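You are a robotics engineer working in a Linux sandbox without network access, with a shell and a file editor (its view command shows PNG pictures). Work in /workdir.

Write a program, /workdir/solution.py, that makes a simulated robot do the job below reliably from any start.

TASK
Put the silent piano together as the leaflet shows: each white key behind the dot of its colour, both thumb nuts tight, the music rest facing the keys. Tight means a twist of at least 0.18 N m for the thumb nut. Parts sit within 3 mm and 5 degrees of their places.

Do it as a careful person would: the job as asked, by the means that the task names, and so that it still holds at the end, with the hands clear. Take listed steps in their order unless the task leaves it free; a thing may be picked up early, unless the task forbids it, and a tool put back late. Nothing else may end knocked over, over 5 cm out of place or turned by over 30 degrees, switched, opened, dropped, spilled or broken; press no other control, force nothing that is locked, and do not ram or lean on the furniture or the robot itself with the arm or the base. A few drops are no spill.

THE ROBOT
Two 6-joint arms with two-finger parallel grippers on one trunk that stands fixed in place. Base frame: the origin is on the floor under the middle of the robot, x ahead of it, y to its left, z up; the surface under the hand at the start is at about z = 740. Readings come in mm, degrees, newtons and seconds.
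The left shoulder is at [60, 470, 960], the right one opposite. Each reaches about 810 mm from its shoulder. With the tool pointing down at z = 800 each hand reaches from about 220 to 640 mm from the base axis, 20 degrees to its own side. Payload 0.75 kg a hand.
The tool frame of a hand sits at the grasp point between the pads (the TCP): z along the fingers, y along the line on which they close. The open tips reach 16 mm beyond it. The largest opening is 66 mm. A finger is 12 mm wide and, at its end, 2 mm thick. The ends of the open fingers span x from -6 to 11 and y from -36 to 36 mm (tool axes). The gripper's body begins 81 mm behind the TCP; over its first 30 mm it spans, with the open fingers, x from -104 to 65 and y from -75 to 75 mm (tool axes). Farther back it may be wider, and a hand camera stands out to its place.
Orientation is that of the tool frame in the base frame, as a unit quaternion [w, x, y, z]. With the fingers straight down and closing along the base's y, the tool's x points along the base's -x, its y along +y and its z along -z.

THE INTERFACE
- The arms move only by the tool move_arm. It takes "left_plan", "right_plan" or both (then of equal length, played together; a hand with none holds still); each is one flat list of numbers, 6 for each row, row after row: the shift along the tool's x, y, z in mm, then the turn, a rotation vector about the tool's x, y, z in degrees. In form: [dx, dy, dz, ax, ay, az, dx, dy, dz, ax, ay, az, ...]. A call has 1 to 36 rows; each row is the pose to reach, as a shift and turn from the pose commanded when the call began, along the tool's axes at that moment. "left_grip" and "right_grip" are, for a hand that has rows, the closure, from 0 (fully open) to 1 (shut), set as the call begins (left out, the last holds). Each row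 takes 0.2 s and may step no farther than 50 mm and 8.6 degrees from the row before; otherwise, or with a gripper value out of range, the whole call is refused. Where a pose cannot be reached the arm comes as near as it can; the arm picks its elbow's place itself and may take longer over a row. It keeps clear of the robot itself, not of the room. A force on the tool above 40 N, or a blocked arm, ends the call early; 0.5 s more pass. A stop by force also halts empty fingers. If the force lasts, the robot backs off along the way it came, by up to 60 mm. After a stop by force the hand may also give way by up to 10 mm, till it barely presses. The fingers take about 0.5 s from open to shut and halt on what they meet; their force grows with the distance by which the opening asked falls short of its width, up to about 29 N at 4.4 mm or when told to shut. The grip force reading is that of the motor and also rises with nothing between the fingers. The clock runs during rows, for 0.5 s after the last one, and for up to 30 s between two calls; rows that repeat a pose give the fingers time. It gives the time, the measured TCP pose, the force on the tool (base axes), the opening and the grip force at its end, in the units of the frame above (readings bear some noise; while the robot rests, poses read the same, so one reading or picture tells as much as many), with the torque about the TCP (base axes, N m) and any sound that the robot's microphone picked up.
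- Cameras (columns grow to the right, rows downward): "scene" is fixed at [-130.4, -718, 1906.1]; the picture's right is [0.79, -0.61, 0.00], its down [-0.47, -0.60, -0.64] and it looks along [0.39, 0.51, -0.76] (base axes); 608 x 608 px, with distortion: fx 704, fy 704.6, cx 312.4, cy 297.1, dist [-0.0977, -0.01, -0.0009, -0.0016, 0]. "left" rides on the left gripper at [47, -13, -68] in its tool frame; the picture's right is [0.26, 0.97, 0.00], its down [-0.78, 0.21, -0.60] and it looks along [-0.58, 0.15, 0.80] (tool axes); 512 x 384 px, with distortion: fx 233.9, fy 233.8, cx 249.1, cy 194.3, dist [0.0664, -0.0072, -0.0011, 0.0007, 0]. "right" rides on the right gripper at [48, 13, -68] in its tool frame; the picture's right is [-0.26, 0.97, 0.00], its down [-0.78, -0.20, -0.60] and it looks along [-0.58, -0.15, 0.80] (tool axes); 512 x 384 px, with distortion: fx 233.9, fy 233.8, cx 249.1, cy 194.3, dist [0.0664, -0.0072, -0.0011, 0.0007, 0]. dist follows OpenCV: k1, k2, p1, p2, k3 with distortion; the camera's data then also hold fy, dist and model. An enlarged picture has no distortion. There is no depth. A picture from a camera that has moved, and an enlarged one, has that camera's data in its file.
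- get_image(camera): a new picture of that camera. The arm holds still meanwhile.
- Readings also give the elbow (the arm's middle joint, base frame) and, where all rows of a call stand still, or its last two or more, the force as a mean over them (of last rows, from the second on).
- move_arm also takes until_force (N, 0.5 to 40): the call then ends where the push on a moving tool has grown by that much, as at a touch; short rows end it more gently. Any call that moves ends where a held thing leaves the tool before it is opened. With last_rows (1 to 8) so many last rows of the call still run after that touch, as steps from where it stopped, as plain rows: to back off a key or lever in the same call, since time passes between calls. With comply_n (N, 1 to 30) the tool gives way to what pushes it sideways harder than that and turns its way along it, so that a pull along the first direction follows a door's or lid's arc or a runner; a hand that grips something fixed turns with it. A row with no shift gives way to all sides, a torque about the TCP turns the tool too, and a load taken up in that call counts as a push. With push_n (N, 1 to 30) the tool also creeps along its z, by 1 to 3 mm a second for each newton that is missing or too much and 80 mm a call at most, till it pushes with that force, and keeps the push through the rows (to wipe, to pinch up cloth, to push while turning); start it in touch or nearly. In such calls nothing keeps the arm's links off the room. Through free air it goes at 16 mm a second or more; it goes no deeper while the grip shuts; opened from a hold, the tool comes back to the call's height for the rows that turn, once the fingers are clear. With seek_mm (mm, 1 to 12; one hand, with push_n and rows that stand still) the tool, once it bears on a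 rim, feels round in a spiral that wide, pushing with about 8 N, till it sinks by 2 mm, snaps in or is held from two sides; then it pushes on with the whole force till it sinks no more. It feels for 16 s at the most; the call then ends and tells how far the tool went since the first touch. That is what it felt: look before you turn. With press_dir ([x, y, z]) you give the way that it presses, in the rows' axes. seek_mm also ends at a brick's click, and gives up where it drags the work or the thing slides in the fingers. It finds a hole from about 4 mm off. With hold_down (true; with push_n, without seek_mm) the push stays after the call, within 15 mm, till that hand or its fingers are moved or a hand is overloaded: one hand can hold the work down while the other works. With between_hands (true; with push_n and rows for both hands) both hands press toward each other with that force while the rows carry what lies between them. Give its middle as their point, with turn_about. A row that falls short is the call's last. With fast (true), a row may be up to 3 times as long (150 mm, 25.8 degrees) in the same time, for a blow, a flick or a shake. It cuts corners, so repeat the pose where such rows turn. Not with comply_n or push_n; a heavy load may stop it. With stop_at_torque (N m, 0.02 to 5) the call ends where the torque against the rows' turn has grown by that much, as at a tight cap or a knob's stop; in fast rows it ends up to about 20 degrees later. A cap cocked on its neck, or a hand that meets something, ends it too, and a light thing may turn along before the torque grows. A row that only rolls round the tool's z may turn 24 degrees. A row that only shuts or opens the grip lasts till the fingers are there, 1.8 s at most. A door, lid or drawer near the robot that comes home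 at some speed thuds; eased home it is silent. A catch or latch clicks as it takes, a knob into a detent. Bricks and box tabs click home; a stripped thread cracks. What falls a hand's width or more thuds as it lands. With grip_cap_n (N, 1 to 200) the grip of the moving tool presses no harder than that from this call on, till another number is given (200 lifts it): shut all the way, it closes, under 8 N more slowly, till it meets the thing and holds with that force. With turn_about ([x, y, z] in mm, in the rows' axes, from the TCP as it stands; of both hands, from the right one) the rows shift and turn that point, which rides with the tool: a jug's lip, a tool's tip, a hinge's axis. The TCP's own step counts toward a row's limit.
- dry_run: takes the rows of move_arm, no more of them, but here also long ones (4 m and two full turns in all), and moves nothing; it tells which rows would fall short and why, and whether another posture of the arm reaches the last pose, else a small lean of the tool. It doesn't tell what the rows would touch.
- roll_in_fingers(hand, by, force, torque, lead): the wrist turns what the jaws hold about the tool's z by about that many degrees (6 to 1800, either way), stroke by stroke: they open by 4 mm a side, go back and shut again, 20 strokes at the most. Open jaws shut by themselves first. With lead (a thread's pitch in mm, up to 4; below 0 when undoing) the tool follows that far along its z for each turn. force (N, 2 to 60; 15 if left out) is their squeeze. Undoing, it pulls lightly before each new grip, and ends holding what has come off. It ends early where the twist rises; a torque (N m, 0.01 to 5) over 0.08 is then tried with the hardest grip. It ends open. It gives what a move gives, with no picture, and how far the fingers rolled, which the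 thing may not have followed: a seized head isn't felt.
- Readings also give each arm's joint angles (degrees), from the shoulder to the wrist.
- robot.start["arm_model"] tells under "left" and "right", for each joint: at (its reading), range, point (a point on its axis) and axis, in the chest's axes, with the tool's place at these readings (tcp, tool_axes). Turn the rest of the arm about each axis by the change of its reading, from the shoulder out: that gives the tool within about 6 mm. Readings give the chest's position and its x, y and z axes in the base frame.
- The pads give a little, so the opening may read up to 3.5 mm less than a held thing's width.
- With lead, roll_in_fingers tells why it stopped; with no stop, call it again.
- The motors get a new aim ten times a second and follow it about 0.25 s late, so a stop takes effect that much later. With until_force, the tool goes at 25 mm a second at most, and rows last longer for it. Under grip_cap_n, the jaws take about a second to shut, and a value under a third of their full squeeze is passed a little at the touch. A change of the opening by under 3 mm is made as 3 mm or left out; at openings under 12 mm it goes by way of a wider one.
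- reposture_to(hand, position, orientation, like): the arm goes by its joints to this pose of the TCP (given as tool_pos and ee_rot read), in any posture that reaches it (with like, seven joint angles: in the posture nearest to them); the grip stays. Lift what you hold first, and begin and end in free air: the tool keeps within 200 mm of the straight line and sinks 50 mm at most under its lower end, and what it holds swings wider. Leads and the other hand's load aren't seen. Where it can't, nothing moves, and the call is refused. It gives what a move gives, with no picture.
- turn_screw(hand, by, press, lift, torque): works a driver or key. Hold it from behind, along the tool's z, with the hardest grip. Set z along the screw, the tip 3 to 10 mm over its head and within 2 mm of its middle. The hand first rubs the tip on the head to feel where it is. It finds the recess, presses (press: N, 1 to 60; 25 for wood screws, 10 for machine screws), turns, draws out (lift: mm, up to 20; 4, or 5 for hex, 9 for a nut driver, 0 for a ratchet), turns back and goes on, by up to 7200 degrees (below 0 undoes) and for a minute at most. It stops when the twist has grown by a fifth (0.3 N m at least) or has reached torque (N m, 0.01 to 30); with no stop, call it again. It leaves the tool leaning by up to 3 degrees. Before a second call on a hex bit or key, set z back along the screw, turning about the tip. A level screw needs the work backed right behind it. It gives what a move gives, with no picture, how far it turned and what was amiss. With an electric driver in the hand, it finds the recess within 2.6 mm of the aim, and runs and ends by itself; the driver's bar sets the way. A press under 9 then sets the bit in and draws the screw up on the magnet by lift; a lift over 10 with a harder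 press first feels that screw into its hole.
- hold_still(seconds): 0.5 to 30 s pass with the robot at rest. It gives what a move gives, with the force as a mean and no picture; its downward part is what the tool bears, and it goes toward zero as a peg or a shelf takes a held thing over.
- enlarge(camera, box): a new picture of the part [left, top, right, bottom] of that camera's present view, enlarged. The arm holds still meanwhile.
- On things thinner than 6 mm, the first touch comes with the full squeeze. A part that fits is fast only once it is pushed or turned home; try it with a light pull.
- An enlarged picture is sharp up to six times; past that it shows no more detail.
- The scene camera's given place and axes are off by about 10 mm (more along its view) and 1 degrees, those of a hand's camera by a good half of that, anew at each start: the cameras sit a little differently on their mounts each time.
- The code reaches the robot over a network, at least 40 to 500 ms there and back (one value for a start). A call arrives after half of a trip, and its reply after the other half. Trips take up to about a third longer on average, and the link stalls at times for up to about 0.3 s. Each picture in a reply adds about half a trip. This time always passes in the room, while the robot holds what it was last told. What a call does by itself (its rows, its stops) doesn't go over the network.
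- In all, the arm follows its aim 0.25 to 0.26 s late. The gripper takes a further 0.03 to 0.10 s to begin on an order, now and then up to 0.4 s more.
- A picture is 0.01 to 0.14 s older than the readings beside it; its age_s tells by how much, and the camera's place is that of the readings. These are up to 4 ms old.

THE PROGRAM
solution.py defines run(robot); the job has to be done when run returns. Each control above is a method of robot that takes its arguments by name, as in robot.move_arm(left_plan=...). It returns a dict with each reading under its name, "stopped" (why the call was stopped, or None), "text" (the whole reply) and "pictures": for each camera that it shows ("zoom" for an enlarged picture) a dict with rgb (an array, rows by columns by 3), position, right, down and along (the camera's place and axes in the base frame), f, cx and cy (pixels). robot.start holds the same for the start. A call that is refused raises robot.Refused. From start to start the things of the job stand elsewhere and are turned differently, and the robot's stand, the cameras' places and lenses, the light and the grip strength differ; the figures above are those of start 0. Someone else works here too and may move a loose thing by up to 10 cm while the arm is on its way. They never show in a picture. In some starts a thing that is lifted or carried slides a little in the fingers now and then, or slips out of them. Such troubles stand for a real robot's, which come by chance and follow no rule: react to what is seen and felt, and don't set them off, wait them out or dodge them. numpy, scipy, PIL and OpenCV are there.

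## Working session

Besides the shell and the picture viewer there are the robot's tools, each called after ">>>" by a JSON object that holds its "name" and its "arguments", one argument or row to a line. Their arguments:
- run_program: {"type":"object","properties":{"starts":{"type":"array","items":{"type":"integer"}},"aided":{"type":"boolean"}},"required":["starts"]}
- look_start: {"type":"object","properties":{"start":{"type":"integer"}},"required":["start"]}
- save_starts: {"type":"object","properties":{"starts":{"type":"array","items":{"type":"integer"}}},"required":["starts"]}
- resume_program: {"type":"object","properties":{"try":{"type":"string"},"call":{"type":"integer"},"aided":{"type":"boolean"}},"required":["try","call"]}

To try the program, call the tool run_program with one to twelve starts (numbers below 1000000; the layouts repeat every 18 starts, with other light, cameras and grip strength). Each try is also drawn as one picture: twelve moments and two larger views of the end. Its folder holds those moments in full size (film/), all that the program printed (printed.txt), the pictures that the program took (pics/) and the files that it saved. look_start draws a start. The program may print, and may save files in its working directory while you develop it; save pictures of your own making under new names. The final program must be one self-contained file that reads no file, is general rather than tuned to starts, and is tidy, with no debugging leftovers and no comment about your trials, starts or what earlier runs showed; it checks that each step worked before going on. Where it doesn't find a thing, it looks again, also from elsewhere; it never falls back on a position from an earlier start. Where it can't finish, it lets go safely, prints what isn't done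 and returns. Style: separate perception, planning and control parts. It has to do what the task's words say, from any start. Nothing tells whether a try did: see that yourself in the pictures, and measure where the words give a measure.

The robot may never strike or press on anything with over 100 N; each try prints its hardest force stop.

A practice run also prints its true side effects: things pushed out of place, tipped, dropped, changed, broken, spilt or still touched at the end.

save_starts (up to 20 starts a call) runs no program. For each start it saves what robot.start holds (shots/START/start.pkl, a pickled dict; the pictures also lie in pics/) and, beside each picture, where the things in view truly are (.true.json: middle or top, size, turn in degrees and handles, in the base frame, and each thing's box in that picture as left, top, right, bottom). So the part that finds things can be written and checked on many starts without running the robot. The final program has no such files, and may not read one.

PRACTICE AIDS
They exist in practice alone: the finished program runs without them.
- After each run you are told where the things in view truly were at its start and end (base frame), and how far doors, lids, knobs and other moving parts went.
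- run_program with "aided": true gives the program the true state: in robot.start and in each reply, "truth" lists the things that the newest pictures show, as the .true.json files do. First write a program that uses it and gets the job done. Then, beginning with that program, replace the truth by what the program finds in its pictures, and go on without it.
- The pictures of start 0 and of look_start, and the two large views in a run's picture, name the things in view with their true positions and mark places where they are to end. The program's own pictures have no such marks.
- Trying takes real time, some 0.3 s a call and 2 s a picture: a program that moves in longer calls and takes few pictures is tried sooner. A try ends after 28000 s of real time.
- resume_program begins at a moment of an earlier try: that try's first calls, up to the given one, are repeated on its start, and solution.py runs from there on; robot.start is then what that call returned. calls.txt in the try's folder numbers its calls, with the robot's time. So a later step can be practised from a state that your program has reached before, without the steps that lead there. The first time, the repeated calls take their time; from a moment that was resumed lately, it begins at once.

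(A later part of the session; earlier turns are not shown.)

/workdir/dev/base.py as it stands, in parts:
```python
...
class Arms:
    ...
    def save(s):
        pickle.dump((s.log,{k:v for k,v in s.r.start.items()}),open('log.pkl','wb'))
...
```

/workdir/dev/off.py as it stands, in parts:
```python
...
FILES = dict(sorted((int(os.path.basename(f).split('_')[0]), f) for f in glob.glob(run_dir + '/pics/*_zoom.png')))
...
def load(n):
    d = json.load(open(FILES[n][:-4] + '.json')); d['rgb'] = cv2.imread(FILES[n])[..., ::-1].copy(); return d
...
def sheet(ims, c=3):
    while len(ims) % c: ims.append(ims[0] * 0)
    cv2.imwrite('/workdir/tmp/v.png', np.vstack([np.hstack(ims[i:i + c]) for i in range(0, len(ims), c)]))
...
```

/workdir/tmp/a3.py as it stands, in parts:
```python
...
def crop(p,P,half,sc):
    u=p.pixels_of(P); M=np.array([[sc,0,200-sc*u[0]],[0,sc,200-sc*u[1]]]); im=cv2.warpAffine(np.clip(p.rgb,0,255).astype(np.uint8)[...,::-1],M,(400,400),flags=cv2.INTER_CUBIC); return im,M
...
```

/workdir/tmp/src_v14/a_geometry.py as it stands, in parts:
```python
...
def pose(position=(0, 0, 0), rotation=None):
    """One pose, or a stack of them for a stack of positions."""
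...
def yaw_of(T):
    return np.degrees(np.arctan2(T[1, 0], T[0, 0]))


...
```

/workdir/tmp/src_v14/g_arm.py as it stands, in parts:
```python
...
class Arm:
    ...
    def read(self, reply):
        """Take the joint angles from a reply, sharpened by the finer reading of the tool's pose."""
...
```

```bash
cd /workdir && ls runs/027_start93 && ls runs/027_start93/film && ls runs/027_start93/pics | wc -l && head -c 1500 runs/027_start93/calls.txt; cat runs/027_start93/printed.txt
```

```text
calls.txt
film
film.png
pics
printed.txt
solution.py
00_0s.png
01_57s.png
02_107s.png
03_158s.png
04_229s.png
05_328s.png
06_419s.png
07_580s.png
08_797s.png
09_982s.png
10_1153s.png
11_1313s.png
356
1 2.6 s reposture_to
2 3.5 s move_arm
3 3.7 s enlarge
4 4.8 s reposture_to
5 5.7 s move_arm
6 5.9 s enlarge
7 9.7 s move_arm
8 15.5 s move_arm
9 18.9 s move_arm
10 19.1 s enlarge
11 27.4 s move_arm
12 31.3 s move_arm
13 31.5 s enlarge
14 38.5 s move_arm
15 38.7 s enlarge
16 46.0 s move_arm
17 48.4 s move_arm
18 48.6 s enlarge
19 57.0 s move_arm
20 60.8 s move_arm
21 61.1 s enlarge
22 65.8 s move_arm
23 71.6 s move_arm
24 75.3 s move_arm
25 75.6 s enlarge
26 83.5 s move_arm
27 86.7 s move_arm
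28 86.9 s enlarge
29 93.1 s move_arm
30 93.3 s enlarge
31 100.9 s move_arm
32 101.2 s enlarge
33 106.9 s move_arm
34 107.1 s enlarge
35 112.8 s move_arm
36 113.0 s enlarge
37 117.7 s move_arm
38 120.2 s move_arm
39 120.4 s enlarge
40 124.8 s move_arm
41 127.7 s move_arm
42 128.0 s enlarge
43 132.4 s move_arm
44 132.6 s enlarge
45 138.8 s move_arm
46 139.0 s enlarge
47 146.1 s move_arm
48 149.9 s move_arm
49 150.2 s enlarge
50 155.0 s move_arm
51 158.0 s move_arm
52 158.2 s enlarge
53 165.6 s move_arm
54 172.0 s move_arm
55 172.2 s enlarge
56 175.4 s move_arm
57 176.6 s move_arm
58 177.9 s move_arm
59 178.2 s enlarge
60 181.6 s move_arm
61 181.8 s enlarge
62 184.5 s move_arm
63 184.7 s enlarge
64 186.7 s move_arm
65 186.9 s enlarge
66 188.6 s move_arm
67 190.4 s move_arm
68 192.2 s move_arm
69 192.4 s enlarge
70 199.5 s move_arm
71 204.5 s move_arm
72 204.8 s enlarge
73 207.9 s move_arm
74 209.1 s move_arm
75 210.4 s move_arm
76 210.6 s enlarge
77 214.4 s move_arm
78 214.7 s enlarge
79 217Setback: the black key or its neighbour has moved.
Setback: the black key or its neighbour has moved.
A thumb nut takes 0.34 N m.
A thumb nut takes 0.43 N m.
The piano is put together.
```

View /workdir/runs/027_start93/film.png

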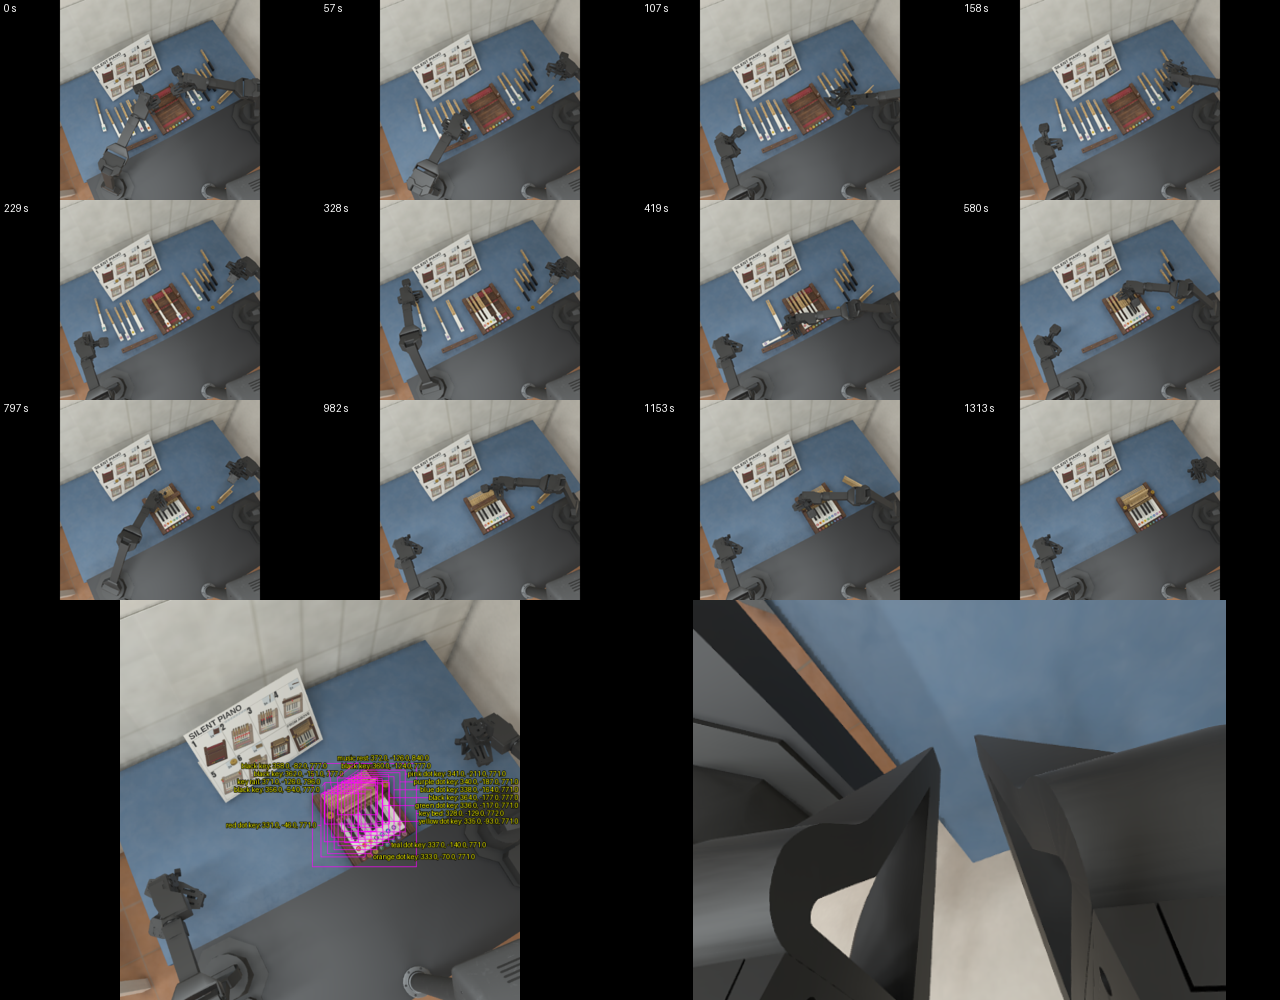

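```bash
cd /workdir && python3 -c "
from PIL import Image
import glob
fs=sorted(glob.glob('runs/027_start93/film/*.png'))
fs=[fs[0],fs[7],fs[8],fs[9],fs[10],fs[11]]
ims=[Image.open(f).convert('RGB').crop((200,150,608,450)) for f in fs]
W,H=ims[0].size
o=Image.new('RGB',(W*3,H*2))
for i,m in enumerate(ims): o.paste(m,((i%3)*W,(i//3)*H))
o=o.resize((int(W*3*1.3),int(H*2*1.3)))
o.save('tmp/v.png')
"; grep -n "def \|^class " src/i_job.py; grep -n "slide\|Slide" src/*.py
```

```text
7:class Screwing:
14:    def __init__(self, scene, arm, nut, seat):
25:    def grip_point(self):
28:    def angle(self):
31:    def tool_at(self, point, angle):
34:    def swing(self, centre, by, move, fast, **options):
40:    def centre(self):
43:    def twist(self, centre, by, move=np.zeros(3), fast=False):
51:    def held_at(self):
58:    def comes_off(self):
67:    def start(self):
84:    def sight(self):
91:    def nut_point(self):
94:    def hover(self):
98:    def regrip(self):
118:    def squeeze(self):
123:    def turn_on(self):
142:    def feel(self):
150:    def twist_taken(self):
164:    def tighten(self):
185:class Job(Rig):
193:    def __init__(self, robot):
198:    def survey(self):
202:    def close_on(self, arm, part, grasp):
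223:    def fetch(self, pick):
240:    def hand_over(self, part):
267:    def let_go(self, arm, part):
272:    def set_down(self, part, spot):
290:    def sight_on_bed(self, arm, part):
295:    def align(self, arm, part, seat):
299:        def miss():
315:    def lower(self, arm, part, delivery):
333:    def peck(self, arm, part, seat):
352:    def insert(self, part, delivery):
371:    def height_in_seat(self, arm, part, seat):
382:    def settle(self, arm, part, seat):
395:    def finish_nut(self):
403:    def resume_nut(self):
413:    def drag(self, plan):
426:    def tow(self, arm, goal):
442:    def slide_bed(self, slide):
461:    def bed_move(self, parts):
471:    def check_on_pins(self, part, seat, way):
478:    def take_up(self, parts):
505:    def deliver(self, part, due):
516:    def step(self, parts):
529:    def recover(self):
547:    def unseated(self, kind):
550:    def fit_all(self, kind):
568:    def withdraw(self):
587:def run(robot):
src/b_parts.py:249:    """The corners of the slides that carry the fingers."""
src/f_moves.py:11:Slide = namedtuple("Slide", "goal hand grasp cost")
src/f_moves.py:263:class SlidePlanner(Planner):
src/f_moves.py:288:        slides = [Slide(goal, None, None, np.inf)]
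src/f_moves.py:294:            if cost < slides[-1].cost and np.ptp(self.chains[hand].joints(tools), axis=0).max() < 90 \
src/f_moves.py:296:                slides.append(Slide(goal, hand, grasp, cost))
src/f_moves.py:297:        return slides[-1]
src/f_moves.py:307:        """The slide to the cheapest goal or, before that, the pick that clears its way; None if none costs under `worst`."""
src/f_moves.py:312:            slide = self.handle(goals[index]) if cost < worst - 0.2 else None
src/f_moves.py:313:            if slide and cost + slide.cost / 2 < worst - 0.2:
src/f_moves.py:314:                plan = self.clear_way(blockers[0], slide.goal) if blockers else slide
src/f_moves.py:315:                best, worst = (plan, cost + slide.cost / 2) if plan.hand else (best, worst)
src/g_arm.py:142:    def slide(self, T, pace=12.0, **options):
src/g_arm.py:147:        self.slide(self.chain.hoisted(self.goal(), height), pace, **options)
src/g_arm.py:170:        self.slide(T, 8.0)
src/i_job.py:64:        self.arm.slide(down, 3.0)
src/i_job.py:72:        arm.slide(raised(arm.goal(), self.THREAD_START - 2.5 - height), 2.0)
src/i_job.py:255:            taker.slide(grasp.tool(part.pose, HOVER + 10))
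src/i_job.py:260:            taker.slide(grasp.tool(part.pose, STANDOFF))
src/i_job.py:263:        giver.slide(way_out)
src/i_job.py:279:        arm.slide(raised(spot, -1.0) @ inverse(part.in_hand), 4.0)
src/i_job.py:319:        arm.slide(raised(arm.goal(), height - seat.depth - 4), 3.5)
src/i_job.py:325:                return arm.slide(pose(-correction) @ raised(arm.goal(), delivery.lift - height), 3.5)
src/i_job.py:330:            arm.slide(pose(correction) @ raised(goal, height) @ inverse(part.in_hand), 3.5)
src/i_job.py:346:            arm.slide(raised(arm.goal(), bottom - top), 3.5)
src/i_job.py:420:        arm.slide(pose(plan.move) @ arm.goal(), 5.0)
src/i_job.py:427:        """Slide the gripped bed toward a goal, in legs that are short until it follows. Tells whether it got there."""
src/i_job.py:442:    def slide_bed(self, slide):
src/i_job.py:443:        """Take hold of the seated rail and slide the bed over the table with it."""
src/i_job.py:444:        scene, arm, grasp = self.scene, self.arms[slide.hand], slide.grasp
src/i_job.py:453:            rail.failures[arm.hand, grasp] -= self.tow(arm, slide.goal)
src/i_job.py:466:        planner = SlidePlanner(self.scene)
src/i_job.py:499:        if isinstance(plan, Slide):
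src/i_job.py:500:            return self.slide_bed(plan)
```

View /workdir/tmp/v.png

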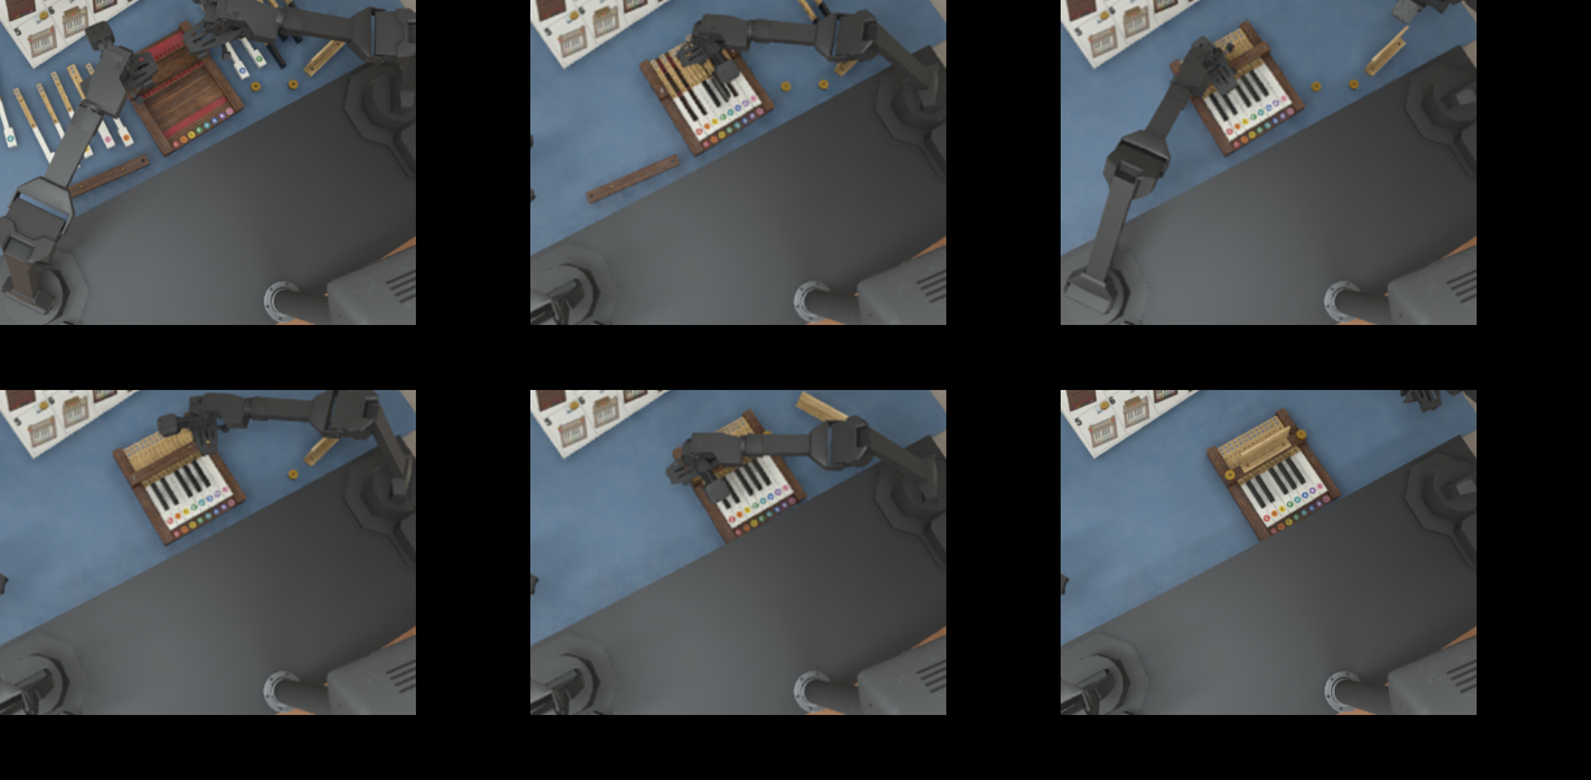

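```bash
cd /workdir && sed -n 395,610p src/i_job.py
```

```text
    def finish_nut(self):
        arm, nut = self.screwing.arm, self.screwing.nut
        twist = self.screwing.tighten()
        print(f"A thumb nut takes {twist:.2f} N m" + ("." if twist > Screwing.TIGHT else "; it may not be tight."))
        arm.grip(NUT_CLEAR)
        arm.rise(HOVER)
        self.scene.join(nut, nut.stud)

    def resume_nut(self):
        """Go back to a nut that was left on its stud, if it is still there."""
        scene, screwing, nut = self.scene, self.screwing, self.screwing.nut
        self.travel(screwing.arm, screwing.hover(), NUT_CLEAR)
        if not screwing.sight() and screwing.height > screwing.THREAD_START - 1:
            nut.stud = None
            nut.lose()
            raise Trouble("the thumb nut has come off its stud")
        self.finish_nut()

    def drag(self, plan):
        """Pull a part out of a tight place with the shut fingertips on its top."""
        part, arm = plan.part, self.arms[plan.hand]
        part.relays += 1
        self.travel(arm, arm.chain.joints(raised(plan.tool, 20.0)))
        arm.grip(0.0)
        arm.ease(raised(plan.tool, -3.0), 15.0)
        arm.slide(pose(plan.move) @ arm.goal(), 5.0)
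        arm.rise(HOVER)
        part.pose = pose(plan.move) @ part.pose
        part.lose()
        self.search(most=6)

    def tow(self, arm, goal):
        """Slide the gripped bed toward a goal, in legs that are short until it follows. Tells whether it got there."""
        bed = self.scene.bed
        hold, opening, stride = inverse(level(bed.pose)) @ arm.tool(), arm.opening, 12.0
        for _ in range(24):
            start = bed.pose = level(arm.tool() @ inverse(hold))
            way, twist = (goal - start)[:3, 3], np.clip(wrap(yaw_of(goal) - yaw_of(start)), -2, 2)
            if np.linalg.norm(way) < 7:
                return True
            if abs(arm.opening - opening) > 2.5 or gap(arm.tool(), arm.chain.tool(arm.q + arm.give))[0] > 60:
                break
            grip = (start @ hold)[:3, 3]
            arm.haul(pose(grip + min(stride, np.linalg.norm(way)) * unit(way) + UP) @ turn("z", twist) @ pose(-grip) @ start @ hold)
            stride = np.clip(3 * np.linalg.norm(arm.tool()[:2, 3] - grip[:2]) - 8, 12, 60)
        return False

    def slide_bed(self, slide):
        """Take hold of the seated rail and slide the bed over the table with it."""
        scene, arm, grasp = self.scene, self.arms[slide.hand], slide.grasp
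        bed, rail = scene.bed, scene.rail
        rail.failures[arm.hand, grasp] += 2
        self.travel(arm, arm.chain.joints(grasp.tool(bed.pose @ rail.seat.pose, HOVER)), grasp.opening)
        scene.follow_bed(arm.picture())
        rail.pose = bed.pose @ rail.seat.pose
        self.close_on(arm, rail, grasp)
        rail.holder, in_hand = None, inverse(arm.tool()) @ bed.pose
        try:
            rail.failures[arm.hand, grasp] -= self.tow(arm, slide.goal)
        finally:
            arm.relax()
            bed.pose, bed.misses = level(arm.tool() @ in_hand), 0
            arm.grip(grasp.opening)
            arm.rise(HOVER)
        scene.follow_bed(arm.picture())

    def bed_move(self, parts):
        """What is to be done first about the bed's place: it comes near for the nuts, and goes back before the rest."""
        kind = parts[0].kind
        if kind not in ("nut", "rest") or self.bed_moves[kind] >= self.MOST_BED_MOVES:
            return None
        planner = SlidePlanner(self.scene)
        plan = planner.toward_hands(parts) if kind == "nut" else planner.homeward(self.home)
        self.bed_moves[kind] += plan is not None
        return plan

    def check_on_pins(self, part, seat, way):
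        """Look from close by at a part that has dropped onto its pins, and see it home."""
        arm, part.grasp = self.arms[way.hand], way.grasp
        part.misses += TRIES_PER_HOLD
        self.travel(arm, arm.chain.joints(way.grasp.tool(part.pose, HOVER)), way.grasp.release)
        self.settle(arm, part, seat)

    def take_up(self, parts):
        """With empty hands: see to a fallen part or a half-turned nut, else fetch the next part."""
        scene, planner = self.scene, Planner(self.scene)
        strays = [part for part in scene.parts if part.loose() and not part.flat()]
        for stray in strays:
            seat = stray in parts and stray.kind != "nut" and stray.misses <= TRIES_PER_HOLD and scene.pinned_seat(stray)
            if seat and (way := planner.inspection(stray)).cost < np.inf:
                return self.check_on_pins(stray, seat, way)
            pick = planner.rescue(stray)
            if pick.hand:
                return self.fetch(pick)
        ready = [part for part in parts if part.loose() and part.flat()]
        on_bed = [stray for stray in strays if scene.bed.covers(apply(stray.pose, stray.shape.points)).any()]
        if any(part.stud for part in parts):
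            return self.resume_nut()
        if on_bed or not ready:
            plan = planner.uncover((on_bed or [stray for stray in strays if stray in parts])[0])
        else:
            plan = self.bed_move(ready) or planner.next_pick(ready)
        if isinstance(plan, Drag):
            return self.drag(plan)
        if isinstance(plan, Slide):
            return self.slide_bed(plan)
        self.fetch(plan)
        if plan.spot is not None:
            self.set_down(plan.part, plan.spot)

    def deliver(self, part, due):
        """Get rid of the held part: to the other hand, to the table or, if that is `due`, to its seat."""
        if part.grasp.quarter_turns:
            return self.hand_over(part)
        delivery = Planner(self.scene).delivery(part, due)
        if delivery.seat is not None:
            return self.insert(part, delivery)
        for grasp in part.grasps:
            self.scene.misfits[part.holder, grasp] += 0.5 * part.misses / (1 + gap(grasp.hold, part.grasp.hold)[0] / 30)
        self.set_down(part, delivery.pose)

    def step(self, parts):
        """One move toward seating one of the parts."""
        scene = self.scene
        for wanted in ([scene.bed], parts):
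            if all(part.pose is None for part in wanted):
                self.search()
            if all(part.pose is None for part in wanted):
                raise Trouble(f"the {wanted[0].name} is not to be seen")
        if scene.held() is None:
            self.take_up(parts)
        while scene.held() is not None:
            self.deliver(scene.held(), scene.held() in parts)

    def recover(self):
        """Get clear of the work after a setback, and look for what it has made go missing."""
        scene, part = self.scene, self.scene.held()
        if part is not None:
            arm = self.arms[part.holder]
            arm.grip(0.0)
            if abs(arm.opening - part.grasp.width + 1) > 3.5:
                part.pose = arm.tool() @ part.in_hand
                part.lose()
        elif self.screwing and self.screwing.nut.stud:
            self.screwing.arm.grip(NUT_CLEAR)
        relief = Relief(scene)
        for arm in self.arms.values():
            if relief.room(arm.tool(), hand_points(round(arm.opening))[0]) < HOVER:
                arm.rise(30.0)
        if scene.held() is None:
            self.search(most=6)

    def unseated(self, kind):
        return [part for part in self.scene.parts if part.kind == kind and part.seat is None]

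    def fit_all(self, kind):
        """Seat all parts of a kind, retrying after setbacks."""
        setbacks = 0
        for _ in range(36 + 6 * len(self.unseated(kind))):
            try:
                self.step(self.unseated(kind))
                setbacks = 0
            except Trouble as trouble:
                print(f"Setback: {trouble}.")
                setbacks += 4 if all(part.pose is None for part in self.unseated(kind)) else 1
                if setbacks > 16:
                    raise
                with suppress(Trouble):
                    self.recover()
            if not self.unseated(kind):
                return
        raise Trouble(f"the {self.unseated(kind)[0].name} doesn't get to its place")

    def withdraw(self):
        """Put down whatever is still held and take the hands clear."""
        with suppress(Trouble):
            self.recover()
        for _ in range(3):
            if self.scene.held() is not None:
                with suppress(Trouble):
                    self.scene.bed.pose = self.scene.bed.last_pose if self.scene.bed.pose is None else self.scene.bed.pose
                    self.deliver(self.scene.held(), due=False)
        if (part := self.scene.held()) is not None:
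            arm = self.arms[part.holder]
            with suppress(Trouble):
                arm.rise(-Relief(self.scene).room(arm.tool() @ part.in_hand, underside(part.shape), wide=False), 4.0)
                self.let_go(arm, part)
        for arm in sorted(self.arms.values(), key=lambda arm: abs(arm.tool()[1, 3])):
            with suppress(Trouble):
                self.park(arm)


def run(robot):
    job = Job(robot)
    try:
        job.survey()
        for kind in STEPS:
            job.fit_all(kind)
    except (Trouble, ArithmeticError, LookupError, ValueError) as trouble:
        left = Counter(part.name for kind in STEPS for part in job.unseated(kind))
        print(f"Stopped: {trouble}. Not fitted: {', '.join(f'{count} x {name}' for name, count in left.items())}.")
    else:
        print("The piano is put together.")
    job.withdraw()
```

```bash
cd /workdir && sed -n 255,360p src/f_moves.py; awk '$2>1050' runs/027_start93/calls.txt | awk '{printf "%s:%s:%s ", $1,$2,substr($4,1,4)}' | fold -w 200 | head -30
```

```text
                      if grasp.rescue and landing[2, :3] @ grasp.outward > 0.7]
        hold = hold._replace(hold=landing @ hold.hold)
        spot = self.relay(part, [hold], takers=takers).spot
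        if spot is None and not stands_flat(part.last_pose):
            spot = self.relay(part, [hold], takers=[hold]).spot
        return Delivery(part.last_pose if spot is None else spot @ landing, None, 0.0)


class SlidePlanner(Planner):
    """Plans how the bed is slid over the table by its rail: within easy reach for the nuts, and back again."""

    MOVES = np.array([move for move in grid(np.arange(-180.0, 1, 15), np.arange(-330.0, 331, 15), [0]) if np.linalg.norm(move) > 25])
    CENTRE = np.array([0.0, 10.0])
    EASY_ELBOW, AT_HOME = 62.0, 22.0

    def __init__(self, scene):
        super().__init__(scene)
        self.start, self.rail = level(scene.bed.pose), scene.rail
        self.loose = [part for part in scene.parts if part.loose() and part is not scene.bed]
        self.fixed = Relief(scene, without=[scene.bed, *self.loose])

    def in_the_way(self, goal):
        """The loose parts that the bed would meet; None if it would meet anything else or leave the table."""
        rim = underside(self.scene.bed.shape.padded(8, 8))
        points = np.concatenate([apply(T, rim[rim[:, 2] < 1]) for T in stations(self.start, goal, 15)])
        points = points[~self.scene.bed.covers(points, 10)]
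        if (self.fixed.near[self.fixed.cells(points)] > 1).any() or (self.scene.table.from_edge(points) < -20).any():
            return None
        return [part for part in self.loose if part.covers(points, 8).any()]

    def handle(self, goal):
        """The hold on the rail that is within reach all the way and twists the bed the least."""
        push = unit((inverse(self.start) @ goal)[:2, 3])
        slides = [Slide(goal, None, None, np.inf)]
        for hand, grasp in product(HANDS, [grasp for grasp in self.rail.grasps if grasp.exact]):
            hold = self.rail.seat.pose @ grasp.hold
            tools, lever = np.stack([self.start, goal]) @ hold, apply(hold @ PAD, (0, 0, 0))[:2] - self.CENTRE
            cost = strain(self.chains[hand], tools).max() + abs(grasp.tilt - 10) / 50 + self.rail.failures[hand, grasp] \
                + abs(lever[0] * push[1] - lever[1] * push[0]) / 40 + (lever[0] / 90) ** 2 - lever @ push / 400
            if cost < slides[-1].cost and np.ptp(self.chains[hand].joints(tools), axis=0).max() < 90 \
                    and min(self.relief.hand_room(tools[0], grasp.opening), self.fixed.hand_room(tools[1], grasp.opening)) > 1:
                slides.append(Slide(goal, hand, grasp, cost))
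        return slides[-1]

    def clear_way(self, part, goal):
        """How a loose part can be laid aside, out of the bed's way and near the hand that the bed goes to."""
        hand = min(HANDS, key=lambda hand: np.linalg.norm(self.chains[hand].shoulder - goal[:3, 3]))
        upright = [Hold(hand, grasp, grasp.hold, 0.0) for grasp in part.grasps if grasp.exact and grasp.tilt == 0]
        reserved = [(self.scene.bed.shape.padded(24, 24), T) for T in stations(self.start, goal, 40)]
        return self.relay(part, self.givers(part), reserved=reserved, takers=upright if part.kind == "nut" else None)

    def best(self, goals, costs, worst):
        """The slide to the cheapest goal or, before that, the pick that clears its way; None if none costs under `worst`."""
        best, costs = None, costs + np.linalg.norm(goals[:, :3, 3] - self.start[:3, 3], axis=1) / 120
        for index in np.argsort(costs)[:60]:
            blockers = self.in_the_way(goals[index]) if costs[index] < worst - 0.2 else None
            cost = np.inf if blockers is None else costs[index] + sum(0.7 + 0.5 * part.relays for part in blockers)
            slide = self.handle(goals[index]) if cost < worst - 0.2 else None
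            if slide and cost + slide.cost / 2 < worst - 0.2:
                plan = self.clear_way(blockers[0], slide.goal) if blockers else slide
                best, worst = (plan, cost + slide.cost / 2) if plan.hand else (best, worst)
        return best

    def toward_hands(self, nuts):
        """What brings the open studs near enough for an upright hand; None if one of them is that near."""
        goals = pose(np.vstack([np.zeros(3), self.MOVES])) @ self.start
        tools = np.stack([goals @ seat.pose @ nuts[0].grasps[0].hold for seat in self.scene.open_seats(nuts[0])])
        givers, costs = [self.givers(nut) for nut in nuts], []
        for hand in HANDS:
            fetching = [min([RELAY_COST] + [way.cost + way.grasp.cost for way in ways if way.hand == hand]) for ways in givers]
            stretch = (np.maximum(self.EASY_ELBOW - np.nan_to_num(self.chains[hand].joints(tools)[..., 2]), 0) / 7) ** 2
            if stretch[:, 0].min() + min(fetching) < 1.5 or not any(givers):
                return None
            costs.append(np.minimum(stretch, 9.0).sum(0) + sum(fetching))
        costs = np.min(costs, axis=0)
        usable = [index for index in np.nonzero(costs < costs[0] - 0.4)[0] if self.in_the_way(goals[index]) is not None]
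        return self.best(goals[usable], costs[usable], costs[0] + 1.5)

    def homeward(self, home):
        """What brings the bed back to where it stood, or just short of that; None if it is there."""
        if gap(self.start, home)[0] < 1.7 * self.AT_HOME:
            return None
        offsets = grid((-self.AT_HOME, -self.AT_HOME / 2), (-self.AT_HOME / 2, 0, self.AT_HOME / 2), [0])
        return self.best(pose(offsets) @ home, np.abs(offsets[:, 1]) / 50, np.inf)
533:1050.6:move 534:1051.6:repo 535:1052.9:move 536:1054.7:move 537:1054.9:enla 538:1061.6:move 539:1065.7:move 540:1066.0:enla 541:1069.1:move 542:1070.2:move 543:1071.6:move 544:1071.8:enla 545:1077
.3:move 546:1077.5:enla 547:1080.7:move 548:1083.0:move 549:1085.4:move 550:1087.7:move 551:1087.9:enla 552:1090.7:move 553:1093.0:move 554:1095.4:move 555:1095.6:enla 556:1097.6:move 557:1097.8:enla 
558:1103.3:move 559:1107.7:move 560:1108.8:move 561:1110.7:move 562:1112.7:move 563:1113.6:move 564:1115.7:move 565:1116.0:enla 566:1117.3:hold 567:1117.5:enla 568:1121.1:move 569:1121.3:enla 570:1122
.7:hold 571:1122.9:enla 572:1126.4:move 573:1126.6:enla 574:1128.4:move 575:1130.3:move 576:1132.2:move 577:1133.3:move 578:1134.4:move 579:1136.3:move 580:1138.3:move 581:1139.2:move 582:1141.4:move 
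583:1141.6:enla 584:1143.3:move 585:1145.3:move 586:1147.2:move 587:1148.2:move 588:1149.3:move 589:1151.2:move 590:1153.2:move 591:1154.1:move 592:1156.3:move 593:1156.5:enla 594:1158.2:move 595:1160
.1:move 596:1162.0:move 597:1163.0:move 598:1164.1:move 599:1166.2:move 600:1168.1:move 601:1169.1:move 602:1171.3:move 603:1171.7:enla 604:1175.2:move 605:1175.4:enla 606:1177.0:move 607:1179.0:move 
608:1181.0:move 609:1182.0:move 610:1183.1:move 611:1185.2:move 612:1187.2:move 613:1188.1:move 614:1190.2:move 615:1190.5:enla 616:1193.9:move 617:1194.1:enla 618:1195.8:move 619:1197.9:move 620:1199
.8:move 621:1200.7:move 622:1201.8:move 623:1203.8:move 624:1205.7:move 625:1206.6:move 626:1208.8:move 627:1209.0:enla 628:1210.7:move 629:1215.7:move 630:1219.8:move 631:1220.9:move 632:1222.9:move 
633:1224.8:move 634:1226.0:move 635:1228.1:move 636:1228.3:enla 637:1230.5:move 638:1237.5:move 639:1242.0:move 640:1242.9:repo 641:1244.0:move 642:1245.6:move 643:1245.8:enla 644:1248.2:move 645:1250
.3:move 646:1253.5:move 647:1253.7:enla 648:1255.0:move 649:1255.9:move 650:1256.8:move 651:1257.8:move 652:1258.7:move 653:1259.6:move 654:1260.6:move 655:1261.5:move 656:1262.8:move 657:1264.8:move 
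658:1265.1:enla 659:1267.0:move 660:1267.9:move 661:1268.8:move 662:1270.0:move 663:1271.8:move 664:1278.7:move 665:1279.0:enla 666:1282.0:move 667:1283.2:move 668:1284.5:move 669:1284.7:enla 670:1290
.9:move 671:1291.2:enla 672:1294.1:move 673:1296.2:move 674:1298.3:move 675:1300.5:move 676:1300.9:enla 677:1303.7:move 678:1304.7:move 679:1306.4:move 680:1306.6:enla 681:1309.2:move 682:1312.6:move 
```

>>> {"name": "save_starts", "arguments": {
  "starts": [93]
}}

```text
shots/93: start.pkl, pics/000_scene.true.json, pics/000_right.true.json, pics/000_left.true.json
```

```bash
cd /workdir && cat dev/off.py; sed -n 185,200p src/i_job.py; grep -n "def join" -A14 src/d_scene.py; grep -n "class Relief" -A75 src/e_plan.py; grep -n "class Table" -A45 src/d_scene.py
```

```text
"""exec this with RUN set: rebuilds the survey of an untraced run from its pictures."""
import sys, os, glob, json, pickle
exec(''.join(open(f).read() for f in sorted(glob.glob('/workdir/src/*.py'))))
np.set_printoptions(precision=2, suppress=True, linewidth=200)
run_dir = '/workdir/runs/' + RUN
FILES = dict(sorted((int(os.path.basename(f).split('_')[0]), f) for f in glob.glob(run_dir + '/pics/*_zoom.png')))
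class Fake:
    class Refused(Exception): pass
    start = pickle.load(open('/workdir/shots/%s/start.pkl' % RUN.split('start')[1], 'rb'))
job = Job(Fake); sc = job.scene
def load(n):
    d = json.load(open(FILES[n][:-4] + '.json')); d['rgb'] = cv2.imread(FILES[n])[..., ::-1].copy(); return d
def which(d, opening):
    def dark(h):
        a = job.arms[h]; p = Picture(d, h, a.q, opening, 1.0); p.place(a.chain, 0); g = np.log(p.rgb.mean(2) + 10); return g[p.blind].mean() - g[~p.blind].mean()
    return min(HANDS, key=dark)
def pic(n, opening=66.0, hand=None):
    d = load(n); arm = job.arms[hand or which(d, opening)]
    C = pose(d['position'], orthonormal(np.array([d['right'], d['down'], d['along']]).T))
    arm.q = arm.nominal.joints(C @ inverse(arm.chain.mount)); arm.opening = opening
    colour = table_colour(d["rgb"])
    if colour is not None and len(arm.table_colours) < 8: arm.table_colours.append(colour)
    p = Picture(d, arm.hand, arm.q, opening, COLOURS[TABLE] / np.median(arm.table_colours or [COLOURS[TABLE]], axis=0)); p.place(arm.chain, 4); return p
key = '/workdir/tmp/rp/%s.pkl' % RUN
if os.path.exists(key):
    S = pickle.load(open(key, 'rb'))
else:
    pics = []
    for k, n in enumerate(FILES):
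        d = load(n)
        if d['position'][2] < 915: break
        p = pic(n)
        if k < 2: continue
        if job.arms[p.hand].tool()[2, 3] < 860: break
        sc.study(p); pics.append(p.table_only())
    t = TableMap(pics, sc)
    S = dict(errors={h: a.chain.errors for h, a in job.arms.items()}, colours={h: a.table_colours for h, a in job.arms.items()}, poses=[p.pose for p in sc.parts], table=(t.inland, t.heights), first=n, doubt=[sc.calibration.doubt(h) for h in HANDS])
    pickle.dump(S, open(key, 'wb'))
for h, a in job.arms.items(): a.chain.errors = S['errors'][h]; a.table_colours = S['colours'][h]
for p, T in zip(sc.parts, S['poses']): p.pose = T
sc.table = TableMap.__new__(TableMap); sc.table.inland, sc.table.heights = S['table']
def draw(p, items, scale=2):
    im = cv2.resize(np.clip(p.rgb * 1.3, 0, 255).astype(np.uint8)[..., ::-1], None, fx=scale, fy=scale, interpolation=cv2.INTER_CUBIC)
    for shape, T, colour, others in items:
        e = Edges(p, shape, T, others)
        for u, v in p.pixels_of(apply(T, e.points)): cv2.circle(im, (int((u + .5) * scale), int((v + .5) * scale)), 1, colour, -1)
    return im
def sheet(ims, c=3):
    while len(ims) % c: ims.append(ims[0] * 0)
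    cv2.imwrite('/workdir/tmp/v.png', np.vstack([np.hstack(ims[i:i + c]) for i in range(0, len(ims), c)]))
def guess_state(n):
    """hand and opening by the dark fingers"""
    d = load(n); g = np.log(d['rgb'].mean(2) + 10.); best = None
    for h in HANDS:
        for o in (11, 18, 25, 36, 66):
            if (h, o) not in MASKS:
                p = Picture(d, h, job.arms[h].q, o, 1.0); p.place(job.arms[h].chain, 0); m = p.blind.astype(np.uint8)
                MASKS[h, o] = (m > 0, (cv2.dilate(m, np.ones((13, 13), np.uint8)) > m))
            m, ring = MASKS[h, o]; s = np.percentile(g[m], 95) - g[ring].mean()
            if best is None or s < best[0]: best = (s, h, o)
    return best[1:]
MASKS = {}
class Job(Rig):
    """Fits the parts one after the other, checking each move by sight."""

    CAPTURE = {"white": 1.1, "black": 1.0, "rail": 1.2, "nut": 0.8, "rest": 0.9}
    PECKS = ((0.0, -0.5), (1.8, -0.5), (-1.8, -0.5), (0.0, -2.2), (0.0, 1.3), (3.5, -0.5), (-3.5, -0.5))
    SEATED = 2.5
    MOST_BED_MOVES = 7

    def __init__(self, robot):
        super().__init__(robot)
        self.screwing = self.home = None
        self.bed_moves = Counter()

    def survey(self):
        super().survey()
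        self.home = level(self.scene.bed.pose)
199:    def join(self, part, seat):
200-        """Count a part as seated: from now on it is a piece of the bed's shape."""
201-        part.seat, part.stud, self.bed.misses = seat, None, 0
202-        self.bed.shape = bed_shape([other for other in self.parts if other.seat])
203-        self.bed.template = Template(self.bed.shape)
204-
205-    # ----- from afar -----
206-
207-    def track(self, picture, part, spread):
208-        """Fit a part near where it is thought to be. Returns the fit if it is good, and
209-        whether the picture shows that the part is gone."""
210-        if part.template.support(picture, part.pose)[0].max() < 0.3:
211-            return None, False
212-        blur = np.sqrt(spread[0, 0] + spread[1, 1] + 4 * spread[5, 5])
213-        start = part.template.polish(picture, part.pose, spread) if blur > 4 else None
14:class Relief:
15-    """The heights of everything on the table, to check clearances against."""
16-
17-    ORIGIN, SIZE = np.array([100.0, -850.0]), (900, 1700)
18-    ARM_FOOT = ((125, 25.0), (80, 250.0))
19-    TRUNK_FRONT, TRUNK_HEIGHT = 178, 92.0
20-
21-    def __init__(self, scene, without=(), reserved=()):
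22-        self.table = scene.table
23-        heights = np.zeros(self.SIZE, np.float32)
24-        bodies = [(part.shape, T) for part, T in scene.obstacles() if part not in without]
25-        tops = [apply(T, solid.corners()) for shape, T in [*bodies, *reserved] for solid in shape.solids]
26-        for corners in sorted(tops, key=lambda corners: corners[:, 2].max()):
27-            outline = cv2.convexHull(np.round(8 * (corners[:, 1::-1] - self.ORIGIN[::-1])).astype(np.int32))
28-            cv2.fillConvexPoly(heights, outline, float(corners[:, 2].max() - TABLE_Z), shift=3)
29-        for chain in scene.chains.values():
30-            for radius, height in self.ARM_FOOT:
31-                cv2.circle(heights, np.round(chain.shoulder[1::-1] - self.ORIGIN[::-1]).astype(int).tolist(), radius, height, -1)
32-        trunk = heights[:self.TRUNK_FRONT - int(self.ORIGIN[0])]
33-        trunk[:] = np.maximum(trunk, self.TRUNK_HEIGHT)
34-        if self.table is not None:
35-            heights = np.maximum(heights, cv2.resize(self.table.heights, self.SIZE[::-1]))
36-        self.near = cv2.dilate(heights, np.ones((5, 5), np.uint8))
37-        self.wide = cv2.dilate(heights, np.ones((15, 15), np.uint8))
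38-
39-    def cells(self, points):
40-        cells = np.clip(points[..., :2] - self.ORIGIN + 0.5, 0, np.array(self.SIZE) - 1).astype(int)
41-        return cells[..., 0], cells[..., 1]
42-
43-    def draped(self, shape, near):
44-        """Batches of poses, around `near`, of a shape that rests on other things like a rod along its x."""
45-        places = grid(*[np.arange(-135.0, 136, 3)] * 2)
46-        places = places[np.linalg.norm(places, axis=1) < 136] + near[:2, 3]
47-        rear, front = (np.linspace(0, end, 10)[1:] for end in (shape.low[0], shape.high[0]))
48-        for yaw in np.radians(yaw_of(near) + np.arange(-75, 76, 3)):
49-            along, across = np.array([[np.cos(yaw), np.sin(yaw), 0], [-np.sin(yaw), np.cos(yaw), 0]])
50-            behind, ahead = (self.wide[self.cells(places[:, None] + side[:, None] * along[:2])] for side in (rear, front))
51-            slopes = (ahead[:, None] - behind[..., None]) / (front - rear[:, None])
52-            heights = (behind[..., None] - slopes * rear[:, None]).reshape(len(places), -1)
53-            rows = np.nonzero((heights.max(1) > 1) & (heights.max(1) < 90))[0]
54-            chords = heights[rows].argmax(1)
55-            x = unit(along + slopes.reshape(len(places), -1)[rows, chords, None] * UP)
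56-            yield pose(np.c_[places[rows], TABLE_Z + heights[rows, chords]], np.stack([x, across + 0 * x, np.cross(x, across)], -1))
57-
58-    def room(self, poses, points, wide=True):
59-        """For each pose, how far the lowest of the points stays above what is under it."""
60-        world = points @ np.swapaxes(poses[..., :3, :3], -1, -2) + poses[..., None, :3, 3]
61-        return (world[..., 2] - TABLE_Z - (self.wide if wide else self.near)[self.cells(world)]).min(-1)
62-
63-    def hand_room(self, tools, opening):
64-        """Height to spare under a hand that works close to things."""
65-        ends, others = hand_points(round(opening))
66-        return np.minimum(self.room(tools, ends, wide=False), self.room(tools, others) - 5)
67-
68-
69-def straight(chain, start, goal, step=8.0):
70-    """Joint angles along the straight way between two tool poses."""
71-    distance, angle = gap(start, goal)
72-    count = int(max(distance / step, angle / 3)) + 1
73-    return chain.joints(np.stack([between(start, goal, k / count) for k in range(1, count + 1)]))
74-
75-
76-def swings(chain, start, goal):
77-    """Ways between two postures: first one that turns about the vertical, then the joints' own."""
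78-    count = int(np.abs((goal - start) * (2, 2, 2, 1, 1, 1)).max() / 4) + 2
79-    fractions = np.linspace(0, 1, count + 1)[1:]
80-    A, B = chain.tool(start), chain.tool(goal)
81-    by_joints = goal[0] - start[0] - goal[5] + start[5]
82-    heading = by_joints + wrap(yaw_of(B @ turn("z", 90)) - yaw_of(A @ turn("z", 90)) - by_joints)
83-    wrists = [(T @ shift(z=-chain.HAND))[:3, 3] for T in (A, B)]
84-    ends = [pose(rotation=T[:3, :3]) for T in (A, turn("z", -heading) @ B)]
85-    yield chain.joints(np.stack([pose(wrists[0] + f * (wrists[1] - wrists[0])) @ turn("z", f * heading)
86-                                 @ between(*ends, f) @ shift(z=chain.HAND) for f in fractions]))
87-    yield start + fractions[:, None] * (goal - start)
88-
89-
116:class TableMap:
117-    """Where the table top is, and what stands tall behind the bed (the leaflet)."""
118-
119-    CELL = 5.0
120-    XS, YS = np.arange(100.0, 1000.0, CELL), np.arange(-850.0, 850.0, CELL)
121-    CELLS = grid(XS, YS, [TABLE_Z])
122-
123-    def __init__(self, pictures, scene):
124-        bare = np.zeros(len(self.CELLS), bool)
125-        for picture in pictures:
126-            picture.pose = scene.chains[picture.hand].camera(picture.q)
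127-            bare |= (picture.odds()[TABLE][picture.cells(picture.pixels_of(self.CELLS))] > 0.5) \
128-                & (np.linalg.norm(self.CELLS - picture.pose[:3, 3], axis=1) < 750)
129-        bare = cv2.morphologyEx(self.image(bare), cv2.MORPH_OPEN, np.ones((3, 3), np.uint8))
130-        parts = self.image(np.any([part.covers(self.CELLS, 18) for part in scene.parts if part.pose is not None], axis=0))
131-        _, labels = cv2.connectedComponents(bare | parts)
132-        patch = np.isin(labels, labels[parts > 0])
133-        top = np.zeros_like(bare)
134-        cv2.fillConvexPoly(top, cv2.convexHull(cv2.findNonZero(bare * patch)), 1)
135-        self.inland = self.CELL * (cv2.distanceTransform(top, cv2.DIST_L2, 3) - cv2.distanceTransform(1 - top, cv2.DIST_L2, 3))
136-        behind = self.CELLS - scene.bed.pose[:3, 3]
137-        unexplained = self.image((behind[:, 0] > 130) & (np.abs(behind[:, 1]) < 380)) & (1 - (bare | parts))
138-        tall = cv2.morphologyEx(unexplained, cv2.MORPH_OPEN, np.ones((9, 9), np.uint8))
139-        self.heights = np.minimum(5 * self.CELL * cv2.distanceTransform(tall, cv2.DIST_L2, 3), 450)
140-
141-    def image(self, cells):
142-        return cells.reshape(len(self.XS), len(self.YS)).astype(np.uint8)
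143-
144-    def from_edge(self, points):
145-        """How far inside the table's edge points lie."""
146-        i = np.clip((points[..., 0] - self.XS[0]) / self.CELL + 0.5, 0, len(self.XS) - 1).astype(int)
147-        j = np.clip((points[..., 1] - self.YS[0]) / self.CELL + 0.5, 0, len(self.YS) - 1).astype(int)
148-        return self.inland[i, j]
149-
150-
151-class Scene:
152-    """What is known of the table and the parts on it."""
153-
154-    AT_REST = spread_of(2.0, 2.0, 0.7, 0.25, 0.25, 1.0)
155-    NUDGED = spread_of(7.0, 7.0, 0.7, 0.25, 0.25, 4.0)
156-    ROUGH = spread_of(3.0, 4.0, 0.1, 0.1, 0.1, 2.0)
157-    IN_FINGERS = spread_of(3.0, 1.0, 2.5, 1.0, 4.0, 1.0)
158-    SLIPS = (shift(), turn("y", 6), turn("y", -6), shift(x=5), shift(x=-5), shift(z=4), turn("y", 14), turn("y", -14))
159-    ON_STUD = spread_of(0.5, 0.5, 1.0, 0.3, 0.3, 0.1)
160-    PERCHED = spread_of(3.0, 3.0, 5.0, 8.0, 3.0, 2.0)
161-    OFFERED = spread_of(3.0, 3.0, 3.0, 1.5, 1.5, 1.5)
```

```bash
cd /workdir && cat > tmp/h93.py <<'EOF'
RUN='027_start93'
exec(open('dev/off.py').read())
print('survey bed', sc.bed.pose[:3,3], yaw_of(sc.bed.pose))
for p in sc.parts:
    if p.kind in('rest','nut'): print(p.kind, p.pose[:3,3], yaw_of(p.pose))
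ims=[]
for n in (628-1,636,643,647,658):
    if n in FILES:
        d=load(n); im=cv2.resize(d['rgb'][...,::-1],(640,480)); cv2.putText(im,str(n)+str(np.round(d['position'])),(5,20),0,.6,(0,255,255),2); ims.append(im)
print([n for n in FILES if n>600])
sheet(ims)
EOF
timeout 500 python3 tmp/h93.py
```

```text
survey bed [363.38 -44.5  740.  ] -86.4279929623755
nut [ 268.12 -233.2   740.  ] 0.15388048590429215
nut [ 224.99 -325.62  740.  ] 1.277849618327281
rest [ 250.85 -449.89  740.  ] -75.87034350840125
[602, 607, 609, 617, 619, 621, 623, 625, 635, 646, 656, 658, 668, 670, 680, 690, 697, 701, 712, 719, 724, 726, 731, 735]
```

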